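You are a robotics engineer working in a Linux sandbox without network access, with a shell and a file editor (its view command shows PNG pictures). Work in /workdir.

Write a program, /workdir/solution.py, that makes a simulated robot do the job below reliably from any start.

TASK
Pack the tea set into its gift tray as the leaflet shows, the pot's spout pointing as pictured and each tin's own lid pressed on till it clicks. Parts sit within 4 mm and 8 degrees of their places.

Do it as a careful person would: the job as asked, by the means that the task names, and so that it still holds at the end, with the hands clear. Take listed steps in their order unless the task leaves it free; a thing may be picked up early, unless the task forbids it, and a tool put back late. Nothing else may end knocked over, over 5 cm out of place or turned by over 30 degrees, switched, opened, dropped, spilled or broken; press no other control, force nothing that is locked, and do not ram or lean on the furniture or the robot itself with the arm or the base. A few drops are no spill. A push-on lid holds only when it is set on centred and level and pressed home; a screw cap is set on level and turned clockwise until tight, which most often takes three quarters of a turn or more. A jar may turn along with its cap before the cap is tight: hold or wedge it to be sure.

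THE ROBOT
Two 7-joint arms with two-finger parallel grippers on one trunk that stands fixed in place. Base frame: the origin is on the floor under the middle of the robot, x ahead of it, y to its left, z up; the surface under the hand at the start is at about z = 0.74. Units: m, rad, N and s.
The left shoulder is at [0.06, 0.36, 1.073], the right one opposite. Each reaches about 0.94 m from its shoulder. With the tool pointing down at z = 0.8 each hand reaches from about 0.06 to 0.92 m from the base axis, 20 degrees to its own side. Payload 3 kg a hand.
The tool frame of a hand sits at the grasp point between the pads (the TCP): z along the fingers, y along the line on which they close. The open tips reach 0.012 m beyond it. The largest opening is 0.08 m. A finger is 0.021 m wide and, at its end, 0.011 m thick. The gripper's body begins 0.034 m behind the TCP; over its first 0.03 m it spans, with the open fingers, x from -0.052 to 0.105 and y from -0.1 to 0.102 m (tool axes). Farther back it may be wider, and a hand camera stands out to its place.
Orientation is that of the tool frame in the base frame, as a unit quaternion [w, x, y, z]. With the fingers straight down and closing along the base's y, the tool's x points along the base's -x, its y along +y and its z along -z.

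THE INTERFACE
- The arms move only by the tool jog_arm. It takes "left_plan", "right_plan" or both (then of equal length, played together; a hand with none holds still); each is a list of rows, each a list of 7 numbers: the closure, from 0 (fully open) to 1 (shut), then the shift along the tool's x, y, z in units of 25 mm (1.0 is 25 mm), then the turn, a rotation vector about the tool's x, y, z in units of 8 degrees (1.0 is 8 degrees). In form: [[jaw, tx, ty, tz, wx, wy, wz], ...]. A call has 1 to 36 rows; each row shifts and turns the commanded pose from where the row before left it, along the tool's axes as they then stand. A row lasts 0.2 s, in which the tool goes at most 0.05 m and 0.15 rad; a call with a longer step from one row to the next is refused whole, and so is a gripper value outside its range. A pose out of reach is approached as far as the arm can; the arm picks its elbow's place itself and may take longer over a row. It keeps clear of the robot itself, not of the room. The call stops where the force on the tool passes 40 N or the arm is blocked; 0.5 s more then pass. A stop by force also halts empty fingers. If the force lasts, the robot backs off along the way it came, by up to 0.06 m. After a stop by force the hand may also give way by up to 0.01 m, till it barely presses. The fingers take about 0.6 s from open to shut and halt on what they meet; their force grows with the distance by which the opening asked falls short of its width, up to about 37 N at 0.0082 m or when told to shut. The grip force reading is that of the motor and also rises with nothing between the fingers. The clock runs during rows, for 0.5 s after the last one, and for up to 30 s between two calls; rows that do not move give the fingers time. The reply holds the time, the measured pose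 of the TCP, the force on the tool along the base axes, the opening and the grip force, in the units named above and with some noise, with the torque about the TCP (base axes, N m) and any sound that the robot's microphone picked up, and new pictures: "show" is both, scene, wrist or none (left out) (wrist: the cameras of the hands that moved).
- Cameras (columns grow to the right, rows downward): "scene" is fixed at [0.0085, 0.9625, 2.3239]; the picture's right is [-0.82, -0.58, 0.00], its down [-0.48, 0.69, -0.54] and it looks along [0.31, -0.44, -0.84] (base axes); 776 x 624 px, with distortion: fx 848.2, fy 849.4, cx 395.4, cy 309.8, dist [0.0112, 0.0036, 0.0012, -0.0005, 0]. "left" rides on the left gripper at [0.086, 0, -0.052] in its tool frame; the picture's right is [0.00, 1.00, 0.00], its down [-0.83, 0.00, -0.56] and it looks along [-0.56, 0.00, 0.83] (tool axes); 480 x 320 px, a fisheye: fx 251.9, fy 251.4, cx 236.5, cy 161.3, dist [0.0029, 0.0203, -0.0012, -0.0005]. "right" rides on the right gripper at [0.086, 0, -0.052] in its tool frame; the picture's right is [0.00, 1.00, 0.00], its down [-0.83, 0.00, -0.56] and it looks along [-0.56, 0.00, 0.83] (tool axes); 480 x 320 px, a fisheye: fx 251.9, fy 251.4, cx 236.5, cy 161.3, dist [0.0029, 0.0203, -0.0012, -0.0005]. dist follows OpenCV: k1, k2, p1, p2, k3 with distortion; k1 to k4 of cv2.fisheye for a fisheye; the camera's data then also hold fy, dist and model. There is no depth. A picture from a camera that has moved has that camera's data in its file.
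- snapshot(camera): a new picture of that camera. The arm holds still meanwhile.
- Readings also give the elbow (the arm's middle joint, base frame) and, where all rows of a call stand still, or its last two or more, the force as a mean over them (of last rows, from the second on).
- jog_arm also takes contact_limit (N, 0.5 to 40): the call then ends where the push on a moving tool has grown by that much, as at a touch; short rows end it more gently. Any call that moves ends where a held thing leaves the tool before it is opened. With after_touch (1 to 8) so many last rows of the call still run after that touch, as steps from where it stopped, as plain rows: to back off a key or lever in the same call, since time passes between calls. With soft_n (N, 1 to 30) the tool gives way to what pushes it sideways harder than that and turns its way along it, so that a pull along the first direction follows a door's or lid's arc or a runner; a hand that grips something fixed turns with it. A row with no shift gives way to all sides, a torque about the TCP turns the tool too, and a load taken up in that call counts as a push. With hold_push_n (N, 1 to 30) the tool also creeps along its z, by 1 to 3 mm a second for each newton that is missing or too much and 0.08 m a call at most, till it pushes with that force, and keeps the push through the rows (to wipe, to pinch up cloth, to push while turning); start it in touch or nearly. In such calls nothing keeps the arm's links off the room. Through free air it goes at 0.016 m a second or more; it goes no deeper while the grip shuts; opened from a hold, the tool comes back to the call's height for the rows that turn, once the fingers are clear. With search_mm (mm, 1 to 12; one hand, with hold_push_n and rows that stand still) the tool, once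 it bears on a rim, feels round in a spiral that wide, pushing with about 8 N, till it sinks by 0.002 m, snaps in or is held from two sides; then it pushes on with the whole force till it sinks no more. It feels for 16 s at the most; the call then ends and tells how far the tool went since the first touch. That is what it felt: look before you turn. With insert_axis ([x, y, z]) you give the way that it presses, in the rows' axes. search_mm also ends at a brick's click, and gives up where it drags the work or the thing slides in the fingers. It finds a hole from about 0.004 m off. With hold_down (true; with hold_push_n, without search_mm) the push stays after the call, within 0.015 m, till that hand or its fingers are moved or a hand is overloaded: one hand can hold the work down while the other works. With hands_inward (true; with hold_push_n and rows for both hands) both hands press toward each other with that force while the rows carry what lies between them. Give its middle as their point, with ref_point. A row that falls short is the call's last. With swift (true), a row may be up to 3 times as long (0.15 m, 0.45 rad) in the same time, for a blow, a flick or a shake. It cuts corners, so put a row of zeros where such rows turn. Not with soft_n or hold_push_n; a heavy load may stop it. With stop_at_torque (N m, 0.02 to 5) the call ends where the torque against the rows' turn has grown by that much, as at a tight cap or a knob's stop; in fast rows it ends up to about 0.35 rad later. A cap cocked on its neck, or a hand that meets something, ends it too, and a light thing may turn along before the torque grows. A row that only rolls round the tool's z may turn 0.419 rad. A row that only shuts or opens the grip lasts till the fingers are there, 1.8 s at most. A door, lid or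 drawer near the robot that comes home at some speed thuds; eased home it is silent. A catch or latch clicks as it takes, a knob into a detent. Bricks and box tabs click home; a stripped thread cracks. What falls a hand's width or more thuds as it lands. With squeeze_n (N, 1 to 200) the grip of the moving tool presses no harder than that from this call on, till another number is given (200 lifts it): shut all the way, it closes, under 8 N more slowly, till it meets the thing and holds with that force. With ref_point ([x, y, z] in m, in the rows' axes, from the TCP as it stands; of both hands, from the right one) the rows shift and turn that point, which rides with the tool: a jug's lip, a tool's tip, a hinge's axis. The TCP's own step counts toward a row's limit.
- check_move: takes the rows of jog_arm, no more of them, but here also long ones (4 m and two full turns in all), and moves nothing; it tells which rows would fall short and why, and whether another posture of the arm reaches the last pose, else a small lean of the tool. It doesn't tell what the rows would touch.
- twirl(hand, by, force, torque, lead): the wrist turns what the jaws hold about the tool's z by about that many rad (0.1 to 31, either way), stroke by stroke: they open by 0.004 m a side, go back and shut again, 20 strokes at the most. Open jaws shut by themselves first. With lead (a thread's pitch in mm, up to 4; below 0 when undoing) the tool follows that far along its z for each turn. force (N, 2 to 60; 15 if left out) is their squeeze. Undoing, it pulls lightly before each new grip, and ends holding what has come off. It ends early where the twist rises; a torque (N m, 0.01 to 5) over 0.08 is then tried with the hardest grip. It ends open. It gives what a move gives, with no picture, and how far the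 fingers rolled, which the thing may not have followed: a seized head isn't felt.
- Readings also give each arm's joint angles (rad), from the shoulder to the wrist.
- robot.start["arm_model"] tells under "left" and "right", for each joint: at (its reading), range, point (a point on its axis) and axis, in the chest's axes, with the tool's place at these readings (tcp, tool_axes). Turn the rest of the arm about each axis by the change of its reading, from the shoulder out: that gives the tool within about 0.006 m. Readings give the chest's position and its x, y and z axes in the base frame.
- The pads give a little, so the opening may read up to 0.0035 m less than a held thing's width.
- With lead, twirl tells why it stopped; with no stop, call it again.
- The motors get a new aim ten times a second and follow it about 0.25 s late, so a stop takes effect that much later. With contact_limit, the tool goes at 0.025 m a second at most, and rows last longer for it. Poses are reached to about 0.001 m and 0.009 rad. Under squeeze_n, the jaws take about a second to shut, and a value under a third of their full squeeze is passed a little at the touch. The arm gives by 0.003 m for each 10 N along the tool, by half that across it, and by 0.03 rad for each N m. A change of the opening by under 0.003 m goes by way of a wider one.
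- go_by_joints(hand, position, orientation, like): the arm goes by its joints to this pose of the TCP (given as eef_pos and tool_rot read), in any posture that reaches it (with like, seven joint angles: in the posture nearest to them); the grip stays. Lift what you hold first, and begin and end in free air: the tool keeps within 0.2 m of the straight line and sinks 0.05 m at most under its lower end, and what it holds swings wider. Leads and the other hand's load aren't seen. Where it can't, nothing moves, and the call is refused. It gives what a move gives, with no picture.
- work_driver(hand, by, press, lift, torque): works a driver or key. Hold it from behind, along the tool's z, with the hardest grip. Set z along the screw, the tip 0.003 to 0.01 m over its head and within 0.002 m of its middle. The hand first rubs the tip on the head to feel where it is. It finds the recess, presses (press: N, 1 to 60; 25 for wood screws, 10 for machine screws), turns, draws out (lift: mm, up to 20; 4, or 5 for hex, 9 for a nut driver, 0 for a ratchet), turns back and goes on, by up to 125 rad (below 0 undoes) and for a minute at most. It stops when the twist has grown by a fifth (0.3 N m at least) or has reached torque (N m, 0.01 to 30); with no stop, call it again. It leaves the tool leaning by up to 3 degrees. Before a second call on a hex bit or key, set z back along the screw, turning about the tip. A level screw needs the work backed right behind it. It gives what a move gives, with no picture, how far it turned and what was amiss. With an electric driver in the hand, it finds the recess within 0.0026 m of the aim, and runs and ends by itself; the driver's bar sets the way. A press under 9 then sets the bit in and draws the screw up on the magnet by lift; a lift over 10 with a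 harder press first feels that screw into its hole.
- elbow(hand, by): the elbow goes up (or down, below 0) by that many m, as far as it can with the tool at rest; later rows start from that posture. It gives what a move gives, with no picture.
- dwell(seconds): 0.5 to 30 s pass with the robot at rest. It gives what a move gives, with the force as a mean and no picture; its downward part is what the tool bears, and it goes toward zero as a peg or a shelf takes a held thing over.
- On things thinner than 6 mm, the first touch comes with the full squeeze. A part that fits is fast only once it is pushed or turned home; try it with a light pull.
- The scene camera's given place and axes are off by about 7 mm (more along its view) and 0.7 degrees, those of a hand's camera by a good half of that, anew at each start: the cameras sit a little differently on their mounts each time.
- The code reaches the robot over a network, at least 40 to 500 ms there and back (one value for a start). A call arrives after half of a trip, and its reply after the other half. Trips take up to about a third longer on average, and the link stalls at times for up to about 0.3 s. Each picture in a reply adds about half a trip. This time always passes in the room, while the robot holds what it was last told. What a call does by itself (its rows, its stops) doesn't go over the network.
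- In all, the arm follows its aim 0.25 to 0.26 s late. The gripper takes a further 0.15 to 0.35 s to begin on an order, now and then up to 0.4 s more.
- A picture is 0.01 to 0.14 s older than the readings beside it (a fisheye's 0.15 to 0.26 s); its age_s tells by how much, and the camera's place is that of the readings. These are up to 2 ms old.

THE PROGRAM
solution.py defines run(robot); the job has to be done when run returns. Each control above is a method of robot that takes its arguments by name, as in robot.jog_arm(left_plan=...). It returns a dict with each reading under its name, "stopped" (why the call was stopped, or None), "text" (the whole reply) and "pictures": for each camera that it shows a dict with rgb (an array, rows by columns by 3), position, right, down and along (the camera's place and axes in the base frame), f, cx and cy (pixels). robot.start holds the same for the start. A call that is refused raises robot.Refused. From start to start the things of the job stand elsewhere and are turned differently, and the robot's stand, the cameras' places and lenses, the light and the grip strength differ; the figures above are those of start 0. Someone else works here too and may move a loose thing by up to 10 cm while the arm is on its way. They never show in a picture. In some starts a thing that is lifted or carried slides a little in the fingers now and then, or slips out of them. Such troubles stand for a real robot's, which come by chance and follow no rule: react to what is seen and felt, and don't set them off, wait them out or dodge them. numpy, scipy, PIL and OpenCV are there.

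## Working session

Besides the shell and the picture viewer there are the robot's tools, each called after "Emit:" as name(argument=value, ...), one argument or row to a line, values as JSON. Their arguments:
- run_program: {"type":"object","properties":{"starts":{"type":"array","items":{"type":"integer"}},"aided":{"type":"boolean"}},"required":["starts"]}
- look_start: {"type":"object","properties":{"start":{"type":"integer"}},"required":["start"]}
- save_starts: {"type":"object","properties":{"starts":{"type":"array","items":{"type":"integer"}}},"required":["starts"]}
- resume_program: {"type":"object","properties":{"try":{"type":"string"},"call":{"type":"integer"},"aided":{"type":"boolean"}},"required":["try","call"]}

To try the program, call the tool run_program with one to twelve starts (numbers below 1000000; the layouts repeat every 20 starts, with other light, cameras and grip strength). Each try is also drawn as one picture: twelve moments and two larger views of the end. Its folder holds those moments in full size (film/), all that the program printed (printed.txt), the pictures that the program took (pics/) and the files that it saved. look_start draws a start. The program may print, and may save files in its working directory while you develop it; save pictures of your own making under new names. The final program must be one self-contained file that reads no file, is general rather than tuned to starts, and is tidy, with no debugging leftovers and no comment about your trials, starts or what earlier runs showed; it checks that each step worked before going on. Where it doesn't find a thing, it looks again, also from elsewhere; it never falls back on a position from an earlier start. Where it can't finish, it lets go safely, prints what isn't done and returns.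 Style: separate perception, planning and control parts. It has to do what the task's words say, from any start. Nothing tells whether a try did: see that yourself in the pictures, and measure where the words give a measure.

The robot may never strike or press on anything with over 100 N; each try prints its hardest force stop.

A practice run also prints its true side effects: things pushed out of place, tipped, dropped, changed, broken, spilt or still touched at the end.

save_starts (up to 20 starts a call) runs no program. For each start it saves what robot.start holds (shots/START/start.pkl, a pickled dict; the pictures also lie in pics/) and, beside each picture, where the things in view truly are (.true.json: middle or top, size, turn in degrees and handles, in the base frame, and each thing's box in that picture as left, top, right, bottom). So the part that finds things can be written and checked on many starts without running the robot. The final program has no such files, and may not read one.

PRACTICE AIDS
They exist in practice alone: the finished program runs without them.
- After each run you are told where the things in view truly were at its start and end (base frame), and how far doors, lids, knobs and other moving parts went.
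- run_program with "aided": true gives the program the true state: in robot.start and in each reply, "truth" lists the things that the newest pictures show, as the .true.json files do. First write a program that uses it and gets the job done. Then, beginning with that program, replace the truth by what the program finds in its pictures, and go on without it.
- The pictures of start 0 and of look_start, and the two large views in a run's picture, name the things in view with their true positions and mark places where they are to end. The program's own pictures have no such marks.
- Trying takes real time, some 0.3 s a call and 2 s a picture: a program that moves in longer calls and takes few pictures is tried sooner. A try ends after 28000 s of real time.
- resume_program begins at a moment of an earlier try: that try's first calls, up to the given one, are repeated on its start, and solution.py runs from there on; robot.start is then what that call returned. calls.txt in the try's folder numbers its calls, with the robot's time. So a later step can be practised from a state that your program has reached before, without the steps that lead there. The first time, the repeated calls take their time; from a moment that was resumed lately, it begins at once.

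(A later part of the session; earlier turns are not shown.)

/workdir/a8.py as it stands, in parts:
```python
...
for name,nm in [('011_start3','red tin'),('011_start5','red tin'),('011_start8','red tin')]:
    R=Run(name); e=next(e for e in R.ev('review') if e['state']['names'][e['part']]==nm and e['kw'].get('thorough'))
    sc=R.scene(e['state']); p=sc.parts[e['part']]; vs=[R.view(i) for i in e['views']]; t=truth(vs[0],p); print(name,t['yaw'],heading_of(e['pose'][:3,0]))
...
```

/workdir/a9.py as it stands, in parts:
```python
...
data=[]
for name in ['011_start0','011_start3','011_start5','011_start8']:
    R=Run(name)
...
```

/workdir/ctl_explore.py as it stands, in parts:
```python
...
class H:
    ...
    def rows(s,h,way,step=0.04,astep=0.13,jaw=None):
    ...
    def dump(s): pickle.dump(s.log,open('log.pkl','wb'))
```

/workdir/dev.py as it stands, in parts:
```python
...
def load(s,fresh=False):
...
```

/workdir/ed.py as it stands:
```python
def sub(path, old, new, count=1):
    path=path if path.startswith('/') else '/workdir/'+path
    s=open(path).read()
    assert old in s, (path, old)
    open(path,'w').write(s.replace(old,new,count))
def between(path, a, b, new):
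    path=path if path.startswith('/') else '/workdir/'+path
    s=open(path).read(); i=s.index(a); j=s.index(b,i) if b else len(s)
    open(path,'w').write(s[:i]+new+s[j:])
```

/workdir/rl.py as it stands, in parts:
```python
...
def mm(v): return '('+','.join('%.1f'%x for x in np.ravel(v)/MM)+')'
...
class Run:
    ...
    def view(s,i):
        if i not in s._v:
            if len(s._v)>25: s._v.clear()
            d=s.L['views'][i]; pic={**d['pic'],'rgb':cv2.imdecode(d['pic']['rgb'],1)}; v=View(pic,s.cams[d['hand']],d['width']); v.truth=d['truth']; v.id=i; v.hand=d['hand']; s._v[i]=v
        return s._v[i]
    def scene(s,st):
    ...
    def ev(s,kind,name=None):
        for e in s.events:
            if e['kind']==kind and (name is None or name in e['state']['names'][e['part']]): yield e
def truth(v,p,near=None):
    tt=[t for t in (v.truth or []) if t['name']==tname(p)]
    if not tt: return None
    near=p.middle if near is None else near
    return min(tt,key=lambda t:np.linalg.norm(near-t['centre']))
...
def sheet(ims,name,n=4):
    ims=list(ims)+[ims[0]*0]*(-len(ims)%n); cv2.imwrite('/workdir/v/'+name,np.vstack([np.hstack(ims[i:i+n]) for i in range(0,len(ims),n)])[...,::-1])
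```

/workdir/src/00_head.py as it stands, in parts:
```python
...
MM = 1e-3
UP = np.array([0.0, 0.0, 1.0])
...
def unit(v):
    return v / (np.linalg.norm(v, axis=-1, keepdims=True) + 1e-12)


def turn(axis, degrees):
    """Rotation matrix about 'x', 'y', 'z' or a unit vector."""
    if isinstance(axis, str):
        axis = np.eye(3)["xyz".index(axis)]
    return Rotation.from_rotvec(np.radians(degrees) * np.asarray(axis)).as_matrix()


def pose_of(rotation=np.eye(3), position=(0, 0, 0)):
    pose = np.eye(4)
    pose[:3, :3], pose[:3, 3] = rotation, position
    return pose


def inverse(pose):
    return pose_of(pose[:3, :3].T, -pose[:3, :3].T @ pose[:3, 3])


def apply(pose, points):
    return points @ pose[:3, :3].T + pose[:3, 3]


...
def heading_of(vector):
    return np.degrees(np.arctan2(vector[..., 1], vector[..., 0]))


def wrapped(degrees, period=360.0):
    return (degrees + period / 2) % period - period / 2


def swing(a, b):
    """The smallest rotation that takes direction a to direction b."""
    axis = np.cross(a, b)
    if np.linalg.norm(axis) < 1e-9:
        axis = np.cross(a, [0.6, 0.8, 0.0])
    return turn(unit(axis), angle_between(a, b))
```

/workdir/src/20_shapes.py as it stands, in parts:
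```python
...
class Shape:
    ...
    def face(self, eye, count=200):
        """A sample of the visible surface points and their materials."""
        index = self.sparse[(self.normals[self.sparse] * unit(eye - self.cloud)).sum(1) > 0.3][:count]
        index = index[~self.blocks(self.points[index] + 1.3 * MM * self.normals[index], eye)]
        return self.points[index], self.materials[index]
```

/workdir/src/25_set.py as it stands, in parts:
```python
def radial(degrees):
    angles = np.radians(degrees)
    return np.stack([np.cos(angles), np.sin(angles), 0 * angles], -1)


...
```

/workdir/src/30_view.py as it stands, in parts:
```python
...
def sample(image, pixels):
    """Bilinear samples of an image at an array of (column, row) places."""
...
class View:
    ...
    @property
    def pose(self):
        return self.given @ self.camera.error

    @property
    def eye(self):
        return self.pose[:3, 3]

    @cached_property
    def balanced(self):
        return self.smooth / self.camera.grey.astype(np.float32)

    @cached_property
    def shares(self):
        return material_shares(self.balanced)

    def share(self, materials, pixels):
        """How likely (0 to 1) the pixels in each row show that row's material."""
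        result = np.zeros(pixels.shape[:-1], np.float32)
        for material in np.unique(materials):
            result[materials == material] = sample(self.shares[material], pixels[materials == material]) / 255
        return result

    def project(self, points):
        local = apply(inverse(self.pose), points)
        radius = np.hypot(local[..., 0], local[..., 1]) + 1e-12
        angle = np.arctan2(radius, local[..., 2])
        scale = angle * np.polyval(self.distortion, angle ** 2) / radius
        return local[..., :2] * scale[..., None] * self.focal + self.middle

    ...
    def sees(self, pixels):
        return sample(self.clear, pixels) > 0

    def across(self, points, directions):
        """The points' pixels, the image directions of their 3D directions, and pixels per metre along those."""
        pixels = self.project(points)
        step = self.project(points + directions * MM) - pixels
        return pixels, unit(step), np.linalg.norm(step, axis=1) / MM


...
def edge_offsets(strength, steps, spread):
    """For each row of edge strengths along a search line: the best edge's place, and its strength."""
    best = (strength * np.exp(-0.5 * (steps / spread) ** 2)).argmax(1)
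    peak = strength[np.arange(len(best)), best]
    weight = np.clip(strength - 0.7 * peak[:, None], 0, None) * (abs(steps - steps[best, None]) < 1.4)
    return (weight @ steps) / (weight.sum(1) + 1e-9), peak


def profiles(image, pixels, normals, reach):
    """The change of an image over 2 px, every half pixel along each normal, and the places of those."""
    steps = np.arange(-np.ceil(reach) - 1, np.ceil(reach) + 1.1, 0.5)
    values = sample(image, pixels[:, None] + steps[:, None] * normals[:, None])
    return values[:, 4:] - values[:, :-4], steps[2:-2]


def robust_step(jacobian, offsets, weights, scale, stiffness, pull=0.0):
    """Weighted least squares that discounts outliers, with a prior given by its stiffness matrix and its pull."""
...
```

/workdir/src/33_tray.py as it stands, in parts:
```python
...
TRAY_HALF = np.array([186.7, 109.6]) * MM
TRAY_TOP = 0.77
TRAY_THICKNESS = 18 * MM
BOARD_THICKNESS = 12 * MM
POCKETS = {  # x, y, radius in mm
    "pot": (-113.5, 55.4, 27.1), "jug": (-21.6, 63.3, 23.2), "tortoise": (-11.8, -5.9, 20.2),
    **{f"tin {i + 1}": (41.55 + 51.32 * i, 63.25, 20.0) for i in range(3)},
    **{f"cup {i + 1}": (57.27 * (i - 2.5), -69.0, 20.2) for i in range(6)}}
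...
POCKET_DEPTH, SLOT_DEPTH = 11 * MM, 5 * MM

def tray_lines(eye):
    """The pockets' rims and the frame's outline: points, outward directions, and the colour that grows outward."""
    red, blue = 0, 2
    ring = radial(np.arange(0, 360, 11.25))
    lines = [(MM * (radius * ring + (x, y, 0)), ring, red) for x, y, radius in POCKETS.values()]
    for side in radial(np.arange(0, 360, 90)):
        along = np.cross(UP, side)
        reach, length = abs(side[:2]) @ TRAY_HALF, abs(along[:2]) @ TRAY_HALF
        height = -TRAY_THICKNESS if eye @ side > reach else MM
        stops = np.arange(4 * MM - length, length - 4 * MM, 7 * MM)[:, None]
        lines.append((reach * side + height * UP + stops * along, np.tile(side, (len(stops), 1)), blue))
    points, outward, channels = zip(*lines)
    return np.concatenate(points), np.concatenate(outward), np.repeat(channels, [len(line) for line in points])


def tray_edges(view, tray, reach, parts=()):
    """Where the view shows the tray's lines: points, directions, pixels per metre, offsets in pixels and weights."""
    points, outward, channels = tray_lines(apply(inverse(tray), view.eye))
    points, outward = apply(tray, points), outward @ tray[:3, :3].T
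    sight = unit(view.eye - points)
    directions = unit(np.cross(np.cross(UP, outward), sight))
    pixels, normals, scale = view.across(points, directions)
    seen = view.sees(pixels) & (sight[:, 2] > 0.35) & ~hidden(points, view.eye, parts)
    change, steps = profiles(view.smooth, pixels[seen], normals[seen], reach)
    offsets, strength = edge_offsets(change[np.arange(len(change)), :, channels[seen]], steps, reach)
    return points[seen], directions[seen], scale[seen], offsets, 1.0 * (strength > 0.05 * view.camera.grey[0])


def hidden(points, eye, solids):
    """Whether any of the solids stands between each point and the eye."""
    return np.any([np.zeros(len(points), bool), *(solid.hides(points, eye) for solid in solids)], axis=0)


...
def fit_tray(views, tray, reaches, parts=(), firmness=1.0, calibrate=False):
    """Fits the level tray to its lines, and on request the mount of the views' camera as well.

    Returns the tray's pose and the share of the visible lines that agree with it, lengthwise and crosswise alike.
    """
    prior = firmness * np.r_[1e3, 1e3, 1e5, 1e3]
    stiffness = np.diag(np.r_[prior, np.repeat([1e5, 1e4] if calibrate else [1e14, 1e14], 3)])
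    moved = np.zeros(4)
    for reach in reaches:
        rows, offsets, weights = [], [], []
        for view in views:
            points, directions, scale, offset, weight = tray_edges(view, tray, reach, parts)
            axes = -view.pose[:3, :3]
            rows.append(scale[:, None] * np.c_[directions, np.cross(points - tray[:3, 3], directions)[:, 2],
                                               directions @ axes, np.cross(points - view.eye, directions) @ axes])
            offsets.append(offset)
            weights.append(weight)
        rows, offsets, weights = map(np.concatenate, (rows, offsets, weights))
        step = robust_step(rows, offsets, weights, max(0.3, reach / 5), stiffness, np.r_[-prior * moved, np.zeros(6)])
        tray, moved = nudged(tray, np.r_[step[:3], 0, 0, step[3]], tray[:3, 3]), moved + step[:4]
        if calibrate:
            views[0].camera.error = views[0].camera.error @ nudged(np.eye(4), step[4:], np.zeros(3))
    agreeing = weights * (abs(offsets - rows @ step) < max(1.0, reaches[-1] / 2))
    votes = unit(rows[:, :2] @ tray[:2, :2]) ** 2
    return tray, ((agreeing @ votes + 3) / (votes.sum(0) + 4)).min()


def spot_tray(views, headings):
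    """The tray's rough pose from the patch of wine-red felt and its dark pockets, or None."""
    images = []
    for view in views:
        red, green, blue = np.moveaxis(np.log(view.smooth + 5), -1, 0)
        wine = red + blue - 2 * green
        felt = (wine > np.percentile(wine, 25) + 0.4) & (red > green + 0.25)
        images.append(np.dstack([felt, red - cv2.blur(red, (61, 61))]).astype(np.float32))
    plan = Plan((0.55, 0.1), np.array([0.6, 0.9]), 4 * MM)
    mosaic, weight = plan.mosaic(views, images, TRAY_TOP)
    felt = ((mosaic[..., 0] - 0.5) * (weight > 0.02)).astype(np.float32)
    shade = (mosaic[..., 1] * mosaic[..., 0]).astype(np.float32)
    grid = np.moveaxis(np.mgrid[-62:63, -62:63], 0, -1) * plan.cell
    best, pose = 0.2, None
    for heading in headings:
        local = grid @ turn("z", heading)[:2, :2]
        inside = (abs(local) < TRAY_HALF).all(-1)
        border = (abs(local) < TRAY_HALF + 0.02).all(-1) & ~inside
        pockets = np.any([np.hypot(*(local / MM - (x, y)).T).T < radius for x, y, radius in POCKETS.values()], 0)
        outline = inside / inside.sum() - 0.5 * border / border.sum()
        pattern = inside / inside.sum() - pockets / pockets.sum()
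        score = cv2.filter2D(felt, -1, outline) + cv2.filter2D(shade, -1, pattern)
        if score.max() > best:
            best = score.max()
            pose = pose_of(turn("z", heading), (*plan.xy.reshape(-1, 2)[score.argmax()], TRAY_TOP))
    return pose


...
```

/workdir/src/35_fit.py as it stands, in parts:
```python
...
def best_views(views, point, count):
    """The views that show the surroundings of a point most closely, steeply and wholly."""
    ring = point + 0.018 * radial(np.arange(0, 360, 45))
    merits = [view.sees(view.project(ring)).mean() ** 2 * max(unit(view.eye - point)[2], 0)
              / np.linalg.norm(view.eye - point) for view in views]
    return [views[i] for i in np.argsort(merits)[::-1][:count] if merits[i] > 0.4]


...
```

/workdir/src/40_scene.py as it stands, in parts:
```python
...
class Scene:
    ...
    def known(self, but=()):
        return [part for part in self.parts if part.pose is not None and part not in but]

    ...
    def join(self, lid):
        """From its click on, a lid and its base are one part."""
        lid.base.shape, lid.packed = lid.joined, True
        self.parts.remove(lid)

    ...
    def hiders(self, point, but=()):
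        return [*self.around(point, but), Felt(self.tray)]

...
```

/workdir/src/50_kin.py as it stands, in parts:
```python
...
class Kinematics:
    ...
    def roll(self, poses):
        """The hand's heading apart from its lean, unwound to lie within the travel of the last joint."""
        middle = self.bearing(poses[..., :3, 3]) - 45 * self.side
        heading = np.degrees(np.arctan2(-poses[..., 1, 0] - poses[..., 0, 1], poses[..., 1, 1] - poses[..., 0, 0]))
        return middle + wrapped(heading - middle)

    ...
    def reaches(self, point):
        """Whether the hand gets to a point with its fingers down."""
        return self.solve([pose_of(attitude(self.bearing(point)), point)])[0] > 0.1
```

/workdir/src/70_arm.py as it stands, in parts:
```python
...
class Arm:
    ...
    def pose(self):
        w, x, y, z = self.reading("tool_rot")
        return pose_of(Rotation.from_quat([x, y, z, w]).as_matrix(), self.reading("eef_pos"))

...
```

```bash
cd /workdir; cat > a10.py <<'E'
from rl import *
ims=[]
for name in ['011_start0','011_start3','011_start5','011_start8']:
    R=Run(name); out=[]
    for e in R.ev('track'):
        sc=R.scene(e['state']); vs=[R.view(i) for i in e['views']]
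        tray,share=fit_tray(vs,sc.tray,(10,7,5,3,2,2),sc.known(),firmness=100)
        out.append((share,*(tray[:3,3]-R.L['survey']['tray'][:3,3])/MM,heading_of(tray[:3,0]),*(e['tray'][:3,3]-R.L['survey']['tray'][:3,3])/MM))
        if share<.5 and len(ims)<12:
            v=vs[0]; im=v.rgb.copy(); pts,_,_,off,w=tray_edges(v,tray,2,sc.known())
            for a,o,k in zip(v.project(pts),off,w): cv2.circle(im,tuple(int(round(x)) for x in a),1,(0,255,0) if k and abs(o)<1 else (255,255,0) if k else (0,200,255),-1)
            cv2.putText(im,'%s v%d %.2f n%d'%(name,v.id,share,len(vs)),(2,12),0,.45,(255,255,0),1); ims.append(im)
    o=np.array(out); print(name,len(o),'share',np.sort(o[:,0])[:6],'med',np.median(o[:,0]).round(2),'mean',o.mean(0)[1:],'std',o.std(0)[1:])
    n=len(R.L['views']); sc=R.scene(R.L['end'])
    hi=[i for i in range(n-14,n) if R.view(i).eye[2]>1.1]; vs=[R.view(i) for i in hi[:2]]
    if hi:
        t=spot_tray(vs,range(-150,-30,3)); print('  spot',hi,None if t is None else (mm((t-sc.tray)[:3,3]),heading_of(t[:3,0])))
        if t is not None:
            for parts in ((),sc.known()):
                t2,sh=fit_tray(vs,t,(10,6,4,3),parts); print('   ',mm((t2-sc.tray)[:3,3]),sh)
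sheet(ims,'a1.png',3)
E
python a10.py
```

```text
011_start0 72 share [0.42 0.43 0.46 0.47 0.47 0.48] med 0.84 mean [  0.87  -0.57  -0.75 -89.96   0.61  -0.67  -0.81] std [1.24 1.02 0.45 0.08 0.83 1.02 0.37]
011_start3 74 share [0.42 0.45 0.52 0.55 0.6  0.63] med 0.81 mean [ -0.26  -1.37  -0.82 -89.78  -0.2   -1.44  -0.83] std [0.85 1.27 0.3  0.21 0.95 1.35 0.36]
011_start5 59 share [0.47 0.56 0.56 0.59 0.59 0.6 ] med 0.83 mean [  0.22  -1.25  -0.87 -90.2    0.1   -1.38  -0.94] std [1.08 1.12 0.31 0.12 1.07 1.08 0.23]
  spot [183, 184] ('(-1.6,-1.1,-0.3)', np.float64(-89.99999999999999))
    (1.4,0.1,1.1) 0.5038304686808284
    (1.5,-0.2,1.0) 0.8943955434783533
011_start8 49 share [0.53 0.57 0.66 0.69 0.76 0.77] med 0.92 mean [  1.26  -0.64  -0.89 -90.4    1.08  -0.69  -0.94] std [1.33 0.94 0.27 0.37 1.39 1.05 0.27]
  spot [169, 170, 171] ('(-0.2,-2.8,0.2)', np.float64(-89.99999999999999))
    (2.1,0.6,0.9) 0.5237596227130189
    (2.0,0.5,0.9) 0.8033431147331539
```

View /workdir/v/a1.png

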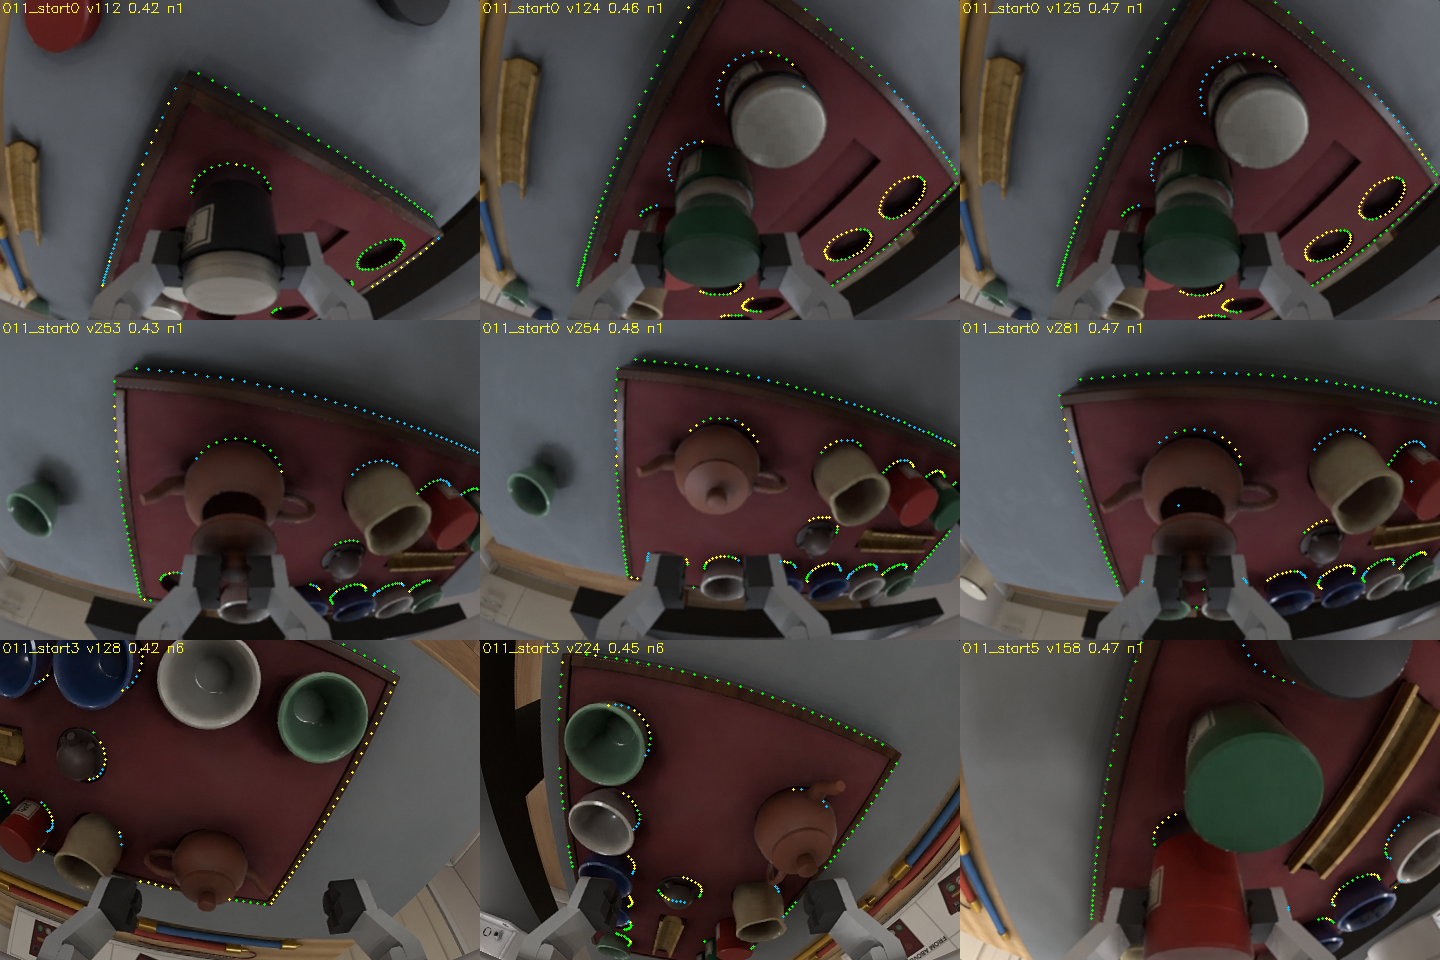

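```bash
cd /workdir; python - <<'E'
from ed import *
sub('src/33_tray.py','def tray_lines(eye):\n    """The pockets\' rims and the frame\'s outline: points, outward directions, and the colour that grows outward."""',
 'def tray_lines(eye, feet):\n    """The frame\'s outline and the rims of the pockets with no foot in them, all in the tray\'s frame.\n\n    Returns points, their outward directions, and for each the colour channel that grows outward.\n    """')
sub('src/33_tray.py','''ring, red) for x, y, radius in POCKETS.values()]
''','''ring, red) for x, y, radius in POCKETS.values()
             if all(np.linalg.norm(foot - (x * MM, y * MM, -POCKET_DEPTH)) > 8 * MM for foot in feet)]
''')
sub('src/33_tray.py','''    points, outward, channels = tray_lines(apply(inverse(tray), view.eye))
''','''    eye, *feet = apply(inverse(tray), np.array([view.eye, *(part.pose[:3, 3] for part in parts)]))
    points, outward, channels = tray_lines(eye, feet)
''')
sub('src/33_tray.py','< max(1.0, reaches[-1] / 2))','< 0.75 * reaches[-1])')
E
python a10.py; cat > a11.py <<'E'
from rl import *
def local(v,tray,c,r,parts):
    pts,d,sc_,off,w=tray_edges(v,tray,3,parts); k=(np.linalg.norm(pts[:,:2]-c[:2],axis=1)<r+2*MM)&(w>0)
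    if k.sum()<9: return None
    A=sc_[k,None]*d[k,:2]; s=robust_step(A,off[k],w[k],1.,np.eye(2)*1e5); return s/MM
E=[]
for name in ['011_start0','011_start3','011_start5','011_start8']:
    R=Run(name); ev=R.events
    for a,e in zip(ev,ev[1:]):
        if a['kind']=='held' and e['kind']=='track':
            sc=R.scene(e['state']); p=sc.parts[a['part']]
            if p.base or 'scoop' in p.name: continue
            v=R.view(e['views'][0]); tray,sh=fit_tray([v],sc.tray,(10,7,5,3,2,2),sc.known(),firmness=100)
            r=[q[2] for q in POCKETS.values() if abs(q[0]*MM-p.seat[0,3])<MM and abs(q[1]*MM-p.seat[1,3])<MM][0]*MM
            o=[local(v,t,apply(t,p.seat[:3,3]*(1,1,0)),r,sc.known()) for t in (tray,e['tray'])]
            if o[0] is not None and o[1] is not None: E.append(np.linalg.norm(o,axis=1))
E=np.array(E); print(len(E),'new/old local error mean',E.mean(0),'p90',np.percentile(E,90,axis=0),'max',E.max(0))
E
python a11.py
```

```text
011_start0 72 share [0.46 0.58 0.6  0.63 0.63 0.63] med 0.95 mean [  1.08  -0.55  -0.71 -89.95   0.61  -0.67  -0.81] std [1.7  1.06 0.42 0.08 0.83 1.02 0.37]
011_start3 74 share [0.6  0.64 0.65 0.68 0.68 0.69] med 0.93 mean [ -0.19  -1.39  -0.76 -89.79  -0.2   -1.44  -0.83] std [0.92 1.3  0.29 0.21 0.95 1.35 0.36]
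011_start5 59 share [0.6  0.61 0.61 0.66 0.68 0.69] med 0.9 mean [  0.25  -1.28  -0.86 -90.19   0.1   -1.38  -0.94] std [1.05 1.14 0.32 0.13 1.07 1.08 0.23]
  spot [183, 184] ('(-1.6,-1.1,-0.3)', np.float64(-89.99999999999999))
    (1.4,0.1,1.1) 0.5969381580035732
    (1.5,0.2,1.4) 0.9916666666722127
011_start8 49 share [0.58 0.68 0.7  0.78 0.82 0.82] med 0.95 mean [  1.27  -0.62  -0.89 -90.4    1.08  -0.69  -0.94] std [1.32 0.95 0.28 0.36 1.39 1.05 0.27]
  spot [169, 170, 171] ('(-0.2,-2.8,0.2)', np.float64(-89.99999999999999))
    (2.1,0.6,0.9) 0.6271849052281159
    (1.8,0.7,1.1) 0.9748743728835028
62 new/old local error mean [0.22 0.16] p90 [0.36 0.45] max [1.71 0.69]
```

```bash
cd /workdir; cat > a12.py <<'E'
from rl import *
ims=[]
for name in ['011_start0','011_start3','011_start5','011_start8']:
    R=Run(name)
    for e in R.ev('track'):
        sc=R.scene(e['state']); vs=[R.view(i) for i in e['views']]
        tray,share=fit_tray(vs,sc.tray,(10,7,5,3,2,2),sc.known(),firmness=100)
        d=(tray-e['tray'])[:3,3]
        if np.linalg.norm(d)>1.5*MM:
            print(name,vs[0].id,len(vs),mm(d),'%.2f'%share,e['ok'],mm((tray-R.L['survey']['tray'])[:3,3]))
            v=vs[0]; im=v.rgb.copy(); pts,_,_,off,w=tray_edges(v,tray,2,sc.known())
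            for a,o,k in zip(v.project(pts),off,w): cv2.circle(im,tuple(int(round(x)) for x in a),1,(0,255,0) if k and abs(o)<1 else (255,255,0) if k else (0,200,255),-1)
            cv2.putText(im,'%s v%d %.2f n%d'%(name,v.id,share,len(vs)),(2,12),0,.45,(255,255,0),1); ims.append(im)
sheet(ims[:9],'a1.png',3)
E
python a12.py
```

```text
011_start0 113 1 (4.5,0.1,0.5) 0.63 True (5.9,-1.8,-0.2)
011_start0 123 1 (4.6,0.7,0.4) 0.63 True (5.9,-0.6,-0.8)
011_start0 124 1 (4.5,0.7,0.4) 0.60 True (5.9,-0.6,-0.9)
011_start0 125 1 (4.8,0.7,0.4) 0.64 True (6.1,-0.4,-0.8)
011_start0 126 1 (4.8,0.7,0.4) 0.58 True (6.2,-0.5,-0.9)
011_start0 253 1 (-4.6,0.2,-0.2) 0.63 True (-3.8,0.6,-0.8)
011_start0 254 1 (3.1,0.2,-0.1) 0.66 True (4.1,0.6,-0.6)
011_start0 281 1 (2.8,1.0,-0.1) 0.76 True (3.7,0.9,-1.0)
011_start0 282 1 (4.1,0.6,0.1) 0.76 True (3.7,0.8,-0.7)
011_start3 151 1 (2.4,0.0,0.0) 0.74 True (3.1,-2.2,-0.6)
011_start5 148 1 (0.4,3.0,0.0) 0.77 True (0.5,0.9,-0.6)
011_start5 177 6 (2.6,3.3,0.5) 0.78 False (0.7,0.4,0.1)
011_start8 146 1 (2.1,-0.2,-0.1) 0.58 True (0.9,-1.2,-0.7)
011_start8 163 6 (0.9,2.7,0.7) 0.82 False (-0.0,-0.5,0.1)
```

View /workdir/v/a1.png

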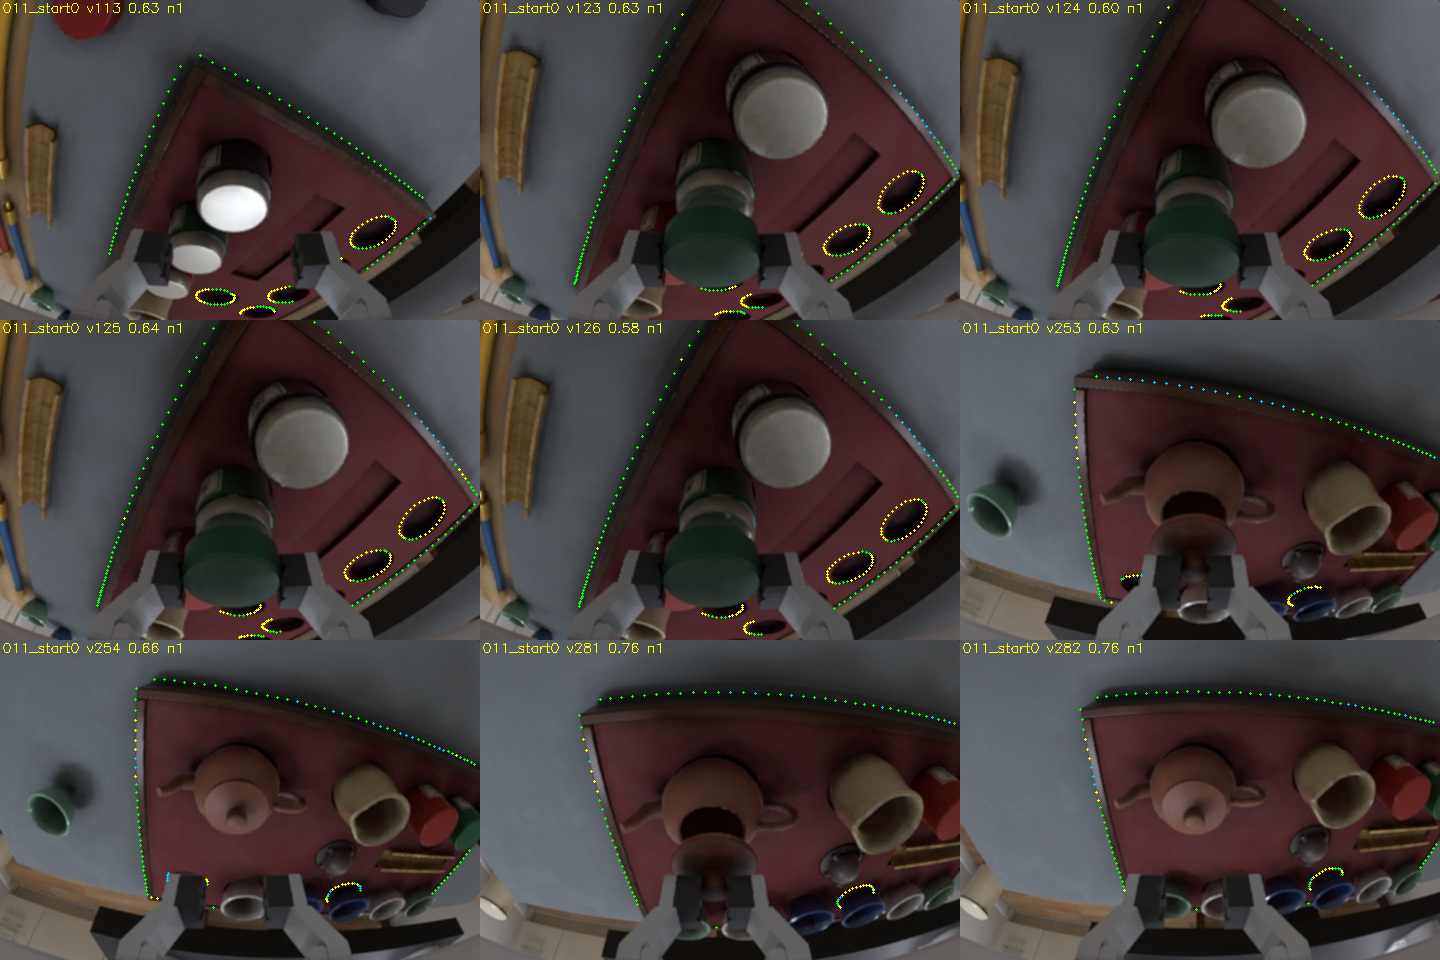

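```bash
cd /workdir; cat > a9.py <<'E'
from rl import *
data=[]
for name in ['011_start0','011_start3','011_start5','011_start8']:
    R=Run(name)
    for e in list(R.ev('track'))[:30]:
        if not e['ok'] or len(e['views'])>1: continue
        sc=R.scene(e['state']); data.append((R.view(e['views'][0]),e['tray'],sc.known()))
print(len(data))
for nm,f in dict(wine=lambda r,g,b:-(r+b-2*g),rg=lambda r,g,b:g-r).items():
  par=np.array([182,182,105,105,0,0.])*MM
  for it in range(3):
    A=[];b=[];W=[];S=[];G=[]
    for v,tray,parts in data:
        img=f(*np.moveaxis(np.log(v.smooth+5),-1,0)).astype(np.float32)
        for k,(o,t) in enumerate([((1,0,0),(0,1,0)),((-1,0,0),(0,1,0)),((0,1,0),(1,0,0)),((0,-1,0),(1,0,0))]):
            o,t=np.array(o,float),np.array(t,float); L=(0.1,0.1,0.18,0.18)[k]
            p=apply(tray,o*par[k]+np.arange(-L,L,.008)[:,None]*t); o=tray[:3,:3]@o; t=tray[:3,:3]@t
            near=(v.eye-p[0])@o>0; p=p+UP*par[4+int(near)]
            s=unit(v.eye-p); d=unit(np.cross(t,s)); d*=np.sign(d@(o+UP*(-1 if near else 1)))[:,None]
            pix,n,scale=v.across(p,d); seen=v.sees(pix)&v.sees(pix+4*n)&v.sees(pix-4*n)&(s[:,2]>.35)&~hidden(p,v.eye,parts)
            if not seen.any(): continue
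            ch,st=profiles(img,pix[seen],n[seen],6); off,stren=edge_offsets(ch,st,6)
            J=np.zeros((seen.sum(),6)); J[:,k]=scale[seen]*(d[seen]@o); J[:,4+int(near)]=scale[seen]*d[seen,2]
            A.append(J); b.append(off); W.append(1.0*(stren>.05)); S.append(stren); G.append(np.median(off/scale[seen])/MM)
    A,b,W,S=map(np.concatenate,(A,b,W,S)); st=robust_step(A,b,W,.5,np.eye(6)*1e3); par+=st; r=b-A@st
  print(nm,par/MM,len(b),W.mean(),'strength',np.percentile(S,[5,25,50,90]),'mad px',[ '%.2f'%np.median(abs(r[A[:,k]!=0])) for k in range(6)],'per line mm',np.percentile(G,[2,10,50,90,98]))
E
python a9.py
```

```text
119
wine [179.63 179.83 102.81 102.78   1.51   1.15] 5466 0.9985364068788877 strength [0.23 0.29 0.33 0.43] mad px ['0.22', '0.30', '0.34', '0.13', '0.22', '0.32'] per line mm [-0.51 -0.26  0.01  0.27  0.41]
rg [179.8  180.02 102.9  102.75   1.78   1.45] 5449 0.9988988805285374 strength [0.13 0.21 0.27 0.38] mad px ['0.30', '0.41', '0.42', '0.15', '0.27', '0.41'] per line mm [-0.58 -0.3   0.01  0.33  0.61]
```

```bash
cd /workdir; python - <<'E'
from ed import *
sub('src/33_tray.py','''TRAY_TOP = 0.77
''','''FELT_HALF = np.array([179.7, 102.8]) * MM
TRAY_TOP = 0.77
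''')
between('src/33_tray.py','def tray_lines(','def hidden(','''def tray_lines(feet):
    """The felt's border and the rims of the pockets with no foot in them, all in the tray's frame.

    Returns points, their outward directions, and whether each lies on the border.
    """
    lines = []
    for side in radial(np.arange(0, 360, 90)):
        along = np.cross(UP, side)
        reach, length = abs(side[:2]) @ FELT_HALF, abs(along[:2]) @ FELT_HALF
        stops = np.arange(4 * MM - length, length - 4 * MM, 7 * MM)[:, None]
        lines.append((reach * side + 1.3 * MM * UP + stops * along, np.tile(side, (len(stops), 1))))
    on_border = sum(len(points) for points, _ in lines)
    ring = radial(np.arange(0, 360, 11.25))
    for x, y, radius in POCKETS.values():
        if all(np.linalg.norm(foot - (x * MM, y * MM, -POCKET_DEPTH)) > 8 * MM for foot in feet):
            lines.append((MM * (radius * ring + (x, y, 0)), ring))
    points, outward = map(np.concatenate, zip(*lines))
    return points, outward, np.arange(len(points)) < on_border


def tray_edges(view, tray, reach, parts=()):
    """Where the view shows the tray's lines: points, directions, pixels per metre, offsets in pixels and weights."""
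    points, outward, border = tray_lines([apply(inverse(tray), part.pose[:3, 3]) for part in parts])
    points, outward = apply(tray, points), outward @ tray[:3, :3].T
    sight = unit(view.eye - points)
    directions = unit(np.cross(np.cross(UP, outward), sight))
    pixels, normals, scale = view.across(points, directions)
    seen = view.sees(pixels) & (sight[:, 2] > 0.35) & ~hidden(points, view.eye, parts)
    brightening, steps = profiles(view.smooth[..., 0], pixels[seen], normals[seen], reach)
    reddening, _ = profiles(view.wine, pixels[seen], normals[seen], reach)
    change = np.where(border[seen, None], -reddening / 0.12, brightening / (0.05 * view.camera.grey[0]))
    offsets, strength = edge_offsets(change, steps, reach)
    return points[seen], directions[seen], scale[seen], offsets, 1.0 * (strength > 1)


''')
sub('src/33_tray.py','''        red, green, blue = np.moveaxis(np.log(view.smooth + 5), -1, 0)
        wine = red + blue - 2 * green
        felt = (wine > np.percentile(wine, 25) + 0.4) & (red > green + 0.25)
''','''        red, green, _ = np.moveaxis(np.log(view.smooth + 5), -1, 0)
        felt = (view.wine > np.percentile(view.wine, 25) + 0.4) & (red > green + 0.25)
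''')
sub('src/30_view.py','''    @cached_property
    def shares(self):''','''    @cached_property
    def wine(self):
        """How wine-red each pixel is, in light or in shade."""
        return np.log(self.smooth + 5) @ np.float32([1, -2, 1])

    @cached_property
    def shares(self):''')
E
python a10.py; python a11.py; python a12.py
```

```text
011_start0 72 share [0.68 0.68 0.68 0.83 0.89 0.9 ] med 0.98 mean [  0.58  -0.57  -0.65 -89.94   0.61  -0.67  -0.81] std [0.85 1.24 0.42 0.06 0.83 1.02 0.37]
011_start3 74 share [0.59 0.6  0.62 0.87 0.87 0.9 ] med 0.98 mean [ -0.26  -1.39  -0.68 -89.79  -0.2   -1.44  -0.83] std [0.88 1.48 0.29 0.2  0.95 1.35 0.36]
011_start5 59 share [0.52 0.54 0.75 0.8  0.89 0.9 ] med 0.98 mean [  0.2   -1.39  -0.8  -90.2    0.1   -1.38  -0.94] std [1.1  1.14 0.29 0.11 1.07 1.08 0.23]
  spot [183, 184] ('(-1.6,-1.1,-0.3)', np.float64(-89.99999999999999))
    (-0.4,-0.4,3.8) 0.5687071067125724
    (-0.5,-0.2,4.7) 0.9337016574668294
011_start8 49 share [0.75 0.88 0.9  0.92 0.94 0.95] med 0.99 mean [  1.17  -0.62  -0.83 -90.39   1.08  -0.69  -0.94] std [1.39 1.04 0.3  0.37 1.39 1.05 0.27]
  spot [169, 170, 171] ('(-0.2,-2.8,0.2)', np.float64(-89.99999999999999))
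    (0.9,0.7,4.6) 0.5815971302279128
    (0.3,0.8,5.0) 0.918181818183508
62 new/old local error mean [0.12 0.16] p90 [0.22 0.45] max [0.43 0.69]
011_start0 266 6 (-1.1,-0.8,1.0) 0.68 True (-0.1,-1.4,-0.0)
011_start0 282 1 (1.3,0.7,0.2) 0.92 True (0.9,0.9,-0.6)
011_start0 291 6 (-1.1,-0.6,1.1) 0.68 True (-0.3,-1.2,0.0)
011_start5 149 6 (-0.2,-2.2,0.5) 0.52 True (0.2,-2.8,-0.1)
011_start5 177 6 (2.1,0.2,0.4) 0.54 False (0.1,-2.7,0.1)
011_start8 163 6 (0.6,2.6,0.8) 0.75 False (-0.3,-0.6,0.1)Traceback (most recent call last):
  File "/workdir/a10.py", line 21, in <module>
    sheet(ims,'a1.png',3)
    ~~~~~^^^^^^^^^^^^^^^^
  File "/workdir/rl.py", line 48, in sheet
    ims=list(ims)+[ims[0]*0]*(-len(ims)%n); cv2.imwrite('/workdir/v/'+name,np.vstack([np.hstack(ims[i:i+n]) for i in range(0,len(ims),n)])[...,::-1])
                   ~~~^^^
IndexError: list index out of range
```

```bash
cd /workdir; cat > a13.py <<'E'
from rl import *
import sys
def unwrap(pose,v,others):
    ang=np.arange(0,360,2.); z=np.arange(6,38,1.)
    n=radial(ang)@pose[:3,:3].T; p=apply(pose,MM*(18.4*radial(ang)[None]+z[::-1,None,None]*UP))
    pix=v.project(p); face=(unit(v.eye-p)*n).sum(-1); ok=v.sees(pix)&(face>.15)&~hidden(p.reshape(-1,3),v.eye,others).reshape(face.shape)
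    return np.clip(sample(v.balanced,pix)*130*ok[...,None],0,255).astype(np.uint8)
D=[];rows=[]
for name in ['011_start0','011_start3','011_start5','011_start8']:
    R=Run(name)
    for k,e in enumerate(R.events):
        if e['kind'] not in('review','refit','held') : continue
        nm=e['state']['names'][e['part']]
        if not nm.endswith('tin') or 'lid' in nm or e['pose'] is None: continue
        if e['kind']=='review' and not(e['kw'].get('thorough') or e['state']['packed'][e['part']]): continue
        sc=R.scene(e['state']); p=sc.parts[e['part']]; p.pose=e['pose']; vs=[R.view(i) for i in e['views']]
        if e['kind']=='review': vs=best_views(vs,p.middle,3)
        elif e['kind']=='refit': 
            if len(vs)>1: continue
        t=truth(vs[0],p)
        if t is None: continue
        D.append((name,k,[v.id for v in vs],t))
        if t.get('tilt',0)<3 and len(rows)<72 and k%2==0:
            tp=pose_of(swing(UP,p.pose[:3,2])@turn('z',t['yaw']),p.pose[:3,3])
            im=cv2.resize(unwrap(tp,vs[0],sc.hiders(p.middle,[p])),None,fx=2,fy=2,interpolation=cv2.INTER_NEAREST)
            for a in(46,134,226,314): im[:6,a]=(0,255,255)
            cv2.putText(im,e['kind'],(2,60),0,.35,(255,255,0),1); rows.append(im)
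pickle.dump(D,open('cache/labels.pkl','wb')); print(len(D)); sheet(rows,'a1.png',4)
E
python a13.py
```

```text
139
```

View /workdir/v/a1.png

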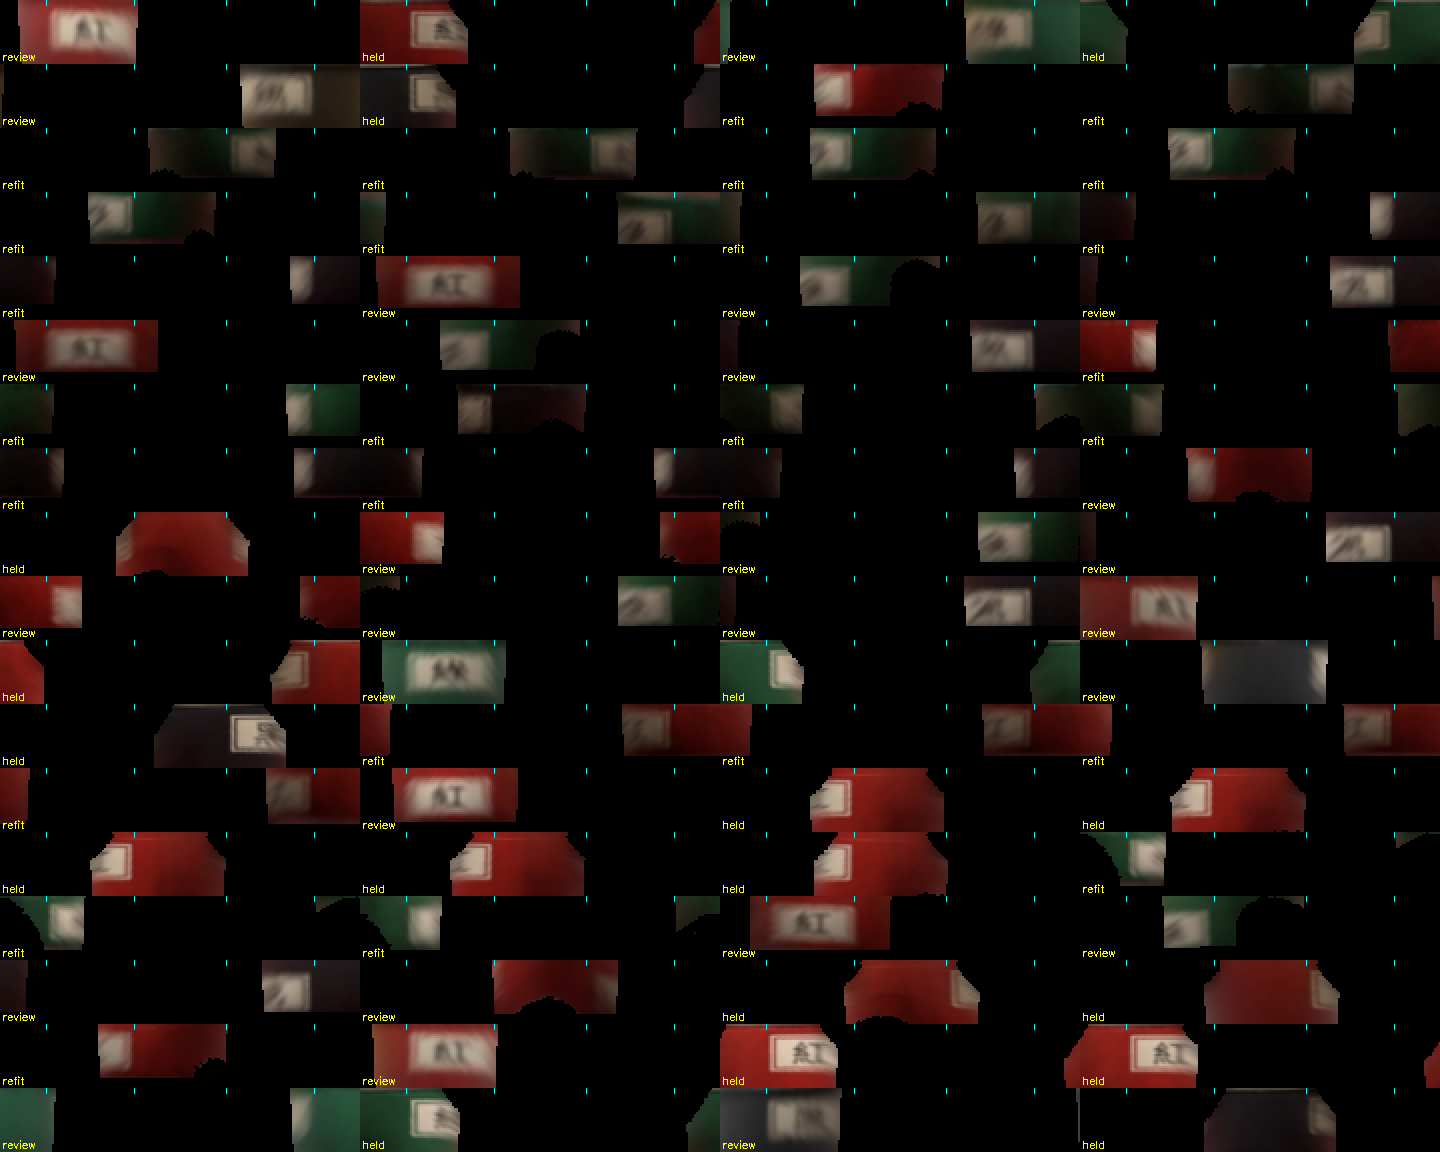

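```bash
cd /workdir; cat > a14.py <<'E'
from rl import *
D=pickle.load(open('cache/labels.pkl','rb')); RR={}; S=[]
for name,k,ids,t in D:
    R=RR.get(name) or RR.setdefault(name,Run(name)); e=R.events[k]; sc=R.scene(e['state']); p=sc.parts[e['part']]; p.pose=pose=e['pose']
    if t.get('tilt',0)>3: continue
    others=sc.hiders(p.middle,[p]); ang=np.arange(0,360); n=radial(ang)@pose[:3,:3].T
    pts=apply(pose,MM*(18.4*radial(ang)+np.arange(17,29,2)[:,None,None]*UP)); o=[]
    for i in ids:
        v=R.view(i); pix=v.project(pts); f=(unit(v.eye-pts)*n).sum(-1); ok=v.sees(pix)&~hidden(pts.reshape(-1,3),v.eye,others).reshape(f.shape)
        o.append((sample(v.balanced,pix).min(-1),f,ok))
    S.append((name,k,e['kind'],p.name,o,wrapped(t['yaw']-heading_of(pose[:3,0]),180)))
def est(o,win,half,lo,hi):
    ev=0
    for pale,f,ok in o:
        w=np.clip((f-lo)/(hi-lo),0,1)*ok
        a=ndimage.uniform_filter1d(pale,win,axis=1,mode='wrap'); ww=ndimage.minimum_filter1d(w,2*win-6,axis=1,mode='wrap')
        af,bf=np.roll(a,-win//2,1),np.roll(a,win//2,1)
        ev=ev+(ww*(af-bf)/(np.maximum(af,bf)*0+ndimage.maximum_filter1d(a,4*win,axis=1,mode='wrap')+.1)).mean(0)
    ev=ev[:180]+ev[180:]; sc=np.roll(ev,-(90-half))-np.roll(ev,-(90+half))
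    return wrapped(sc.argmax(),180),sc.max()
for win in(8,12,16):
  for half in(41,43):
    for lo,hi in((.15,.45),(.25,.5)):
        r=np.array([(wrapped(a-s[5],180),q) for s in S for a,q in [est(s[4],win,half,lo,hi)]])
        print(win,half,lo,' | '.join('q>%.2f n%d med %.1f p90 %.1f max %.0f'%(th,(k:=r[:,1]>th).sum(),np.median(r[k,0]),np.percentile(abs(r[k,0]),90),abs(r[k,0]).max()) for th in(0,.1,.2,.3)))
for s in S:
    a,q=est(s[4],12,42,.15,.45)
    if abs(wrapped(a-s[5],180))>4 or s[2]=='review' and q<.25: print(s[:4],len(s[4]),'err %.0f q %.2f'%(wrapped(a-s[5],180),q))
E
python a14.py
```

```text
8 41 0.15 q>0.00 n136 med 0.2 p90 2.4 max 5 | q>0.10 n136 med 0.2 p90 2.4 max 5 | q>0.20 n118 med 0.1 p90 2.2 max 5 | q>0.30 n103 med 0.1 p90 2.2 max 5
8 41 0.25 q>0.00 n136 med 0.5 p90 3.8 max 59 | q>0.10 n119 med 0.3 p90 2.9 max 59 | q>0.20 n101 med 0.2 p90 2.4 max 59 | q>0.30 n78 med 0.4 p90 2.0 max 5
8 43 0.15 q>0.00 n136 med 0.5 p90 4.3 max 8 | q>0.10 n136 med 0.5 p90 4.3 max 8 | q>0.20 n125 med 0.3 p90 4.0 max 8 | q>0.30 n102 med 0.5 p90 3.9 max 8
8 43 0.25 q>0.00 n136 med 0.7 p90 5.1 max 61 | q>0.10 n119 med 0.5 p90 4.5 max 61 | q>0.20 n100 med 0.4 p90 3.7 max 61 | q>0.30 n77 med 0.5 p90 3.5 max 5
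12 41 0.15 q>0.00 n136 med 0.5 p90 2.5 max 57 | q>0.10 n136 med 0.5 p90 2.5 max 57 | q>0.20 n115 med 0.4 p90 2.5 max 57 | q>0.30 n104 med 0.4 p90 2.3 max 57
12 41 0.25 q>0.00 n136 med 0.4 p90 33.4 max 59 | q>0.10 n116 med 0.1 p90 6.2 max 59 | q>0.20 n99 med 0.3 p90 2.6 max 59 | q>0.30 n80 med 0.4 p90 2.1 max 7
12 43 0.15 q>0.00 n136 med 0.6 p90 5.2 max 59 | q>0.10 n136 med 0.6 p90 5.2 max 59 | q>0.20 n115 med 0.7 p90 4.5 max 59 | q>0.30 n100 med 0.6 p90 4.1 max 59
12 43 0.25 q>0.00 n136 med 1.1 p90 31.4 max 61 | q>0.10 n116 med 0.4 p90 5.7 max 61 | q>0.20 n99 med -0.2 p90 4.2 max 61 | q>0.30 n80 med 0.6 p90 4.1 max 10
16 41 0.15 q>0.00 n136 med 0.6 p90 4.5 max 57 | q>0.10 n136 med 0.6 p90 4.5 max 57 | q>0.20 n113 med 0.4 p90 3.3 max 57 | q>0.30 n97 med 0.3 p90 2.5 max 57
16 41 0.25 q>0.00 n136 med 0.3 p90 41.2 max 58 | q>0.10 n113 med -0.0 p90 6.1 max 58 | q>0.20 n94 med 0.1 p90 2.3 max 58 | q>0.30 n80 med -0.0 p90 1.9 max 9
16 43 0.15 q>0.00 n136 med 0.9 p90 4.4 max 59 | q>0.10 n136 med 0.9 p90 4.4 max 59 | q>0.20 n113 med 0.3 p90 4.5 max 59 | q>0.30 n97 med -0.2 p90 4.1 max 59
16 43 0.25 q>0.00 n136 med 0.6 p90 39.2 max 60 | q>0.10 n113 med 0.1 p90 7.2 max 60 | q>0.20 n94 med 0.2 p90 4.0 max 60 | q>0.30 n80 med 0.4 p90 3.6 max 11
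('011_start0', 72, 'review', 'red tin') 2 err 6 q 0.27
('011_start0', 86, 'held', 'green tin') 1 err -4 q 0.43
('011_start3', 68, 'refit', 'red tin') 1 err 4 q 0.24
('011_start3', 71, 'review', 'green tin') 2 err 58 q 0.35
('011_start3', 99, 'refit', 'red tin') 1 err 6 q 0.35
('011_start3', 110, 'refit', 'green tin') 1 err 4 q 0.26
('011_start3', 128, 'refit', 'black tin') 1 err 33 q 0.16
('011_start5', 56, 'held', 'red tin') 1 err -4 q 0.47
('011_start5', 139, 'refit', 'black tin') 1 err -4 q 0.24
('011_start5', 274, 'review', 'red tin') 2 err -5 q 0.44
('011_start8', 132, 'refit', 'green tin') 1 err 6 q 0.13
```

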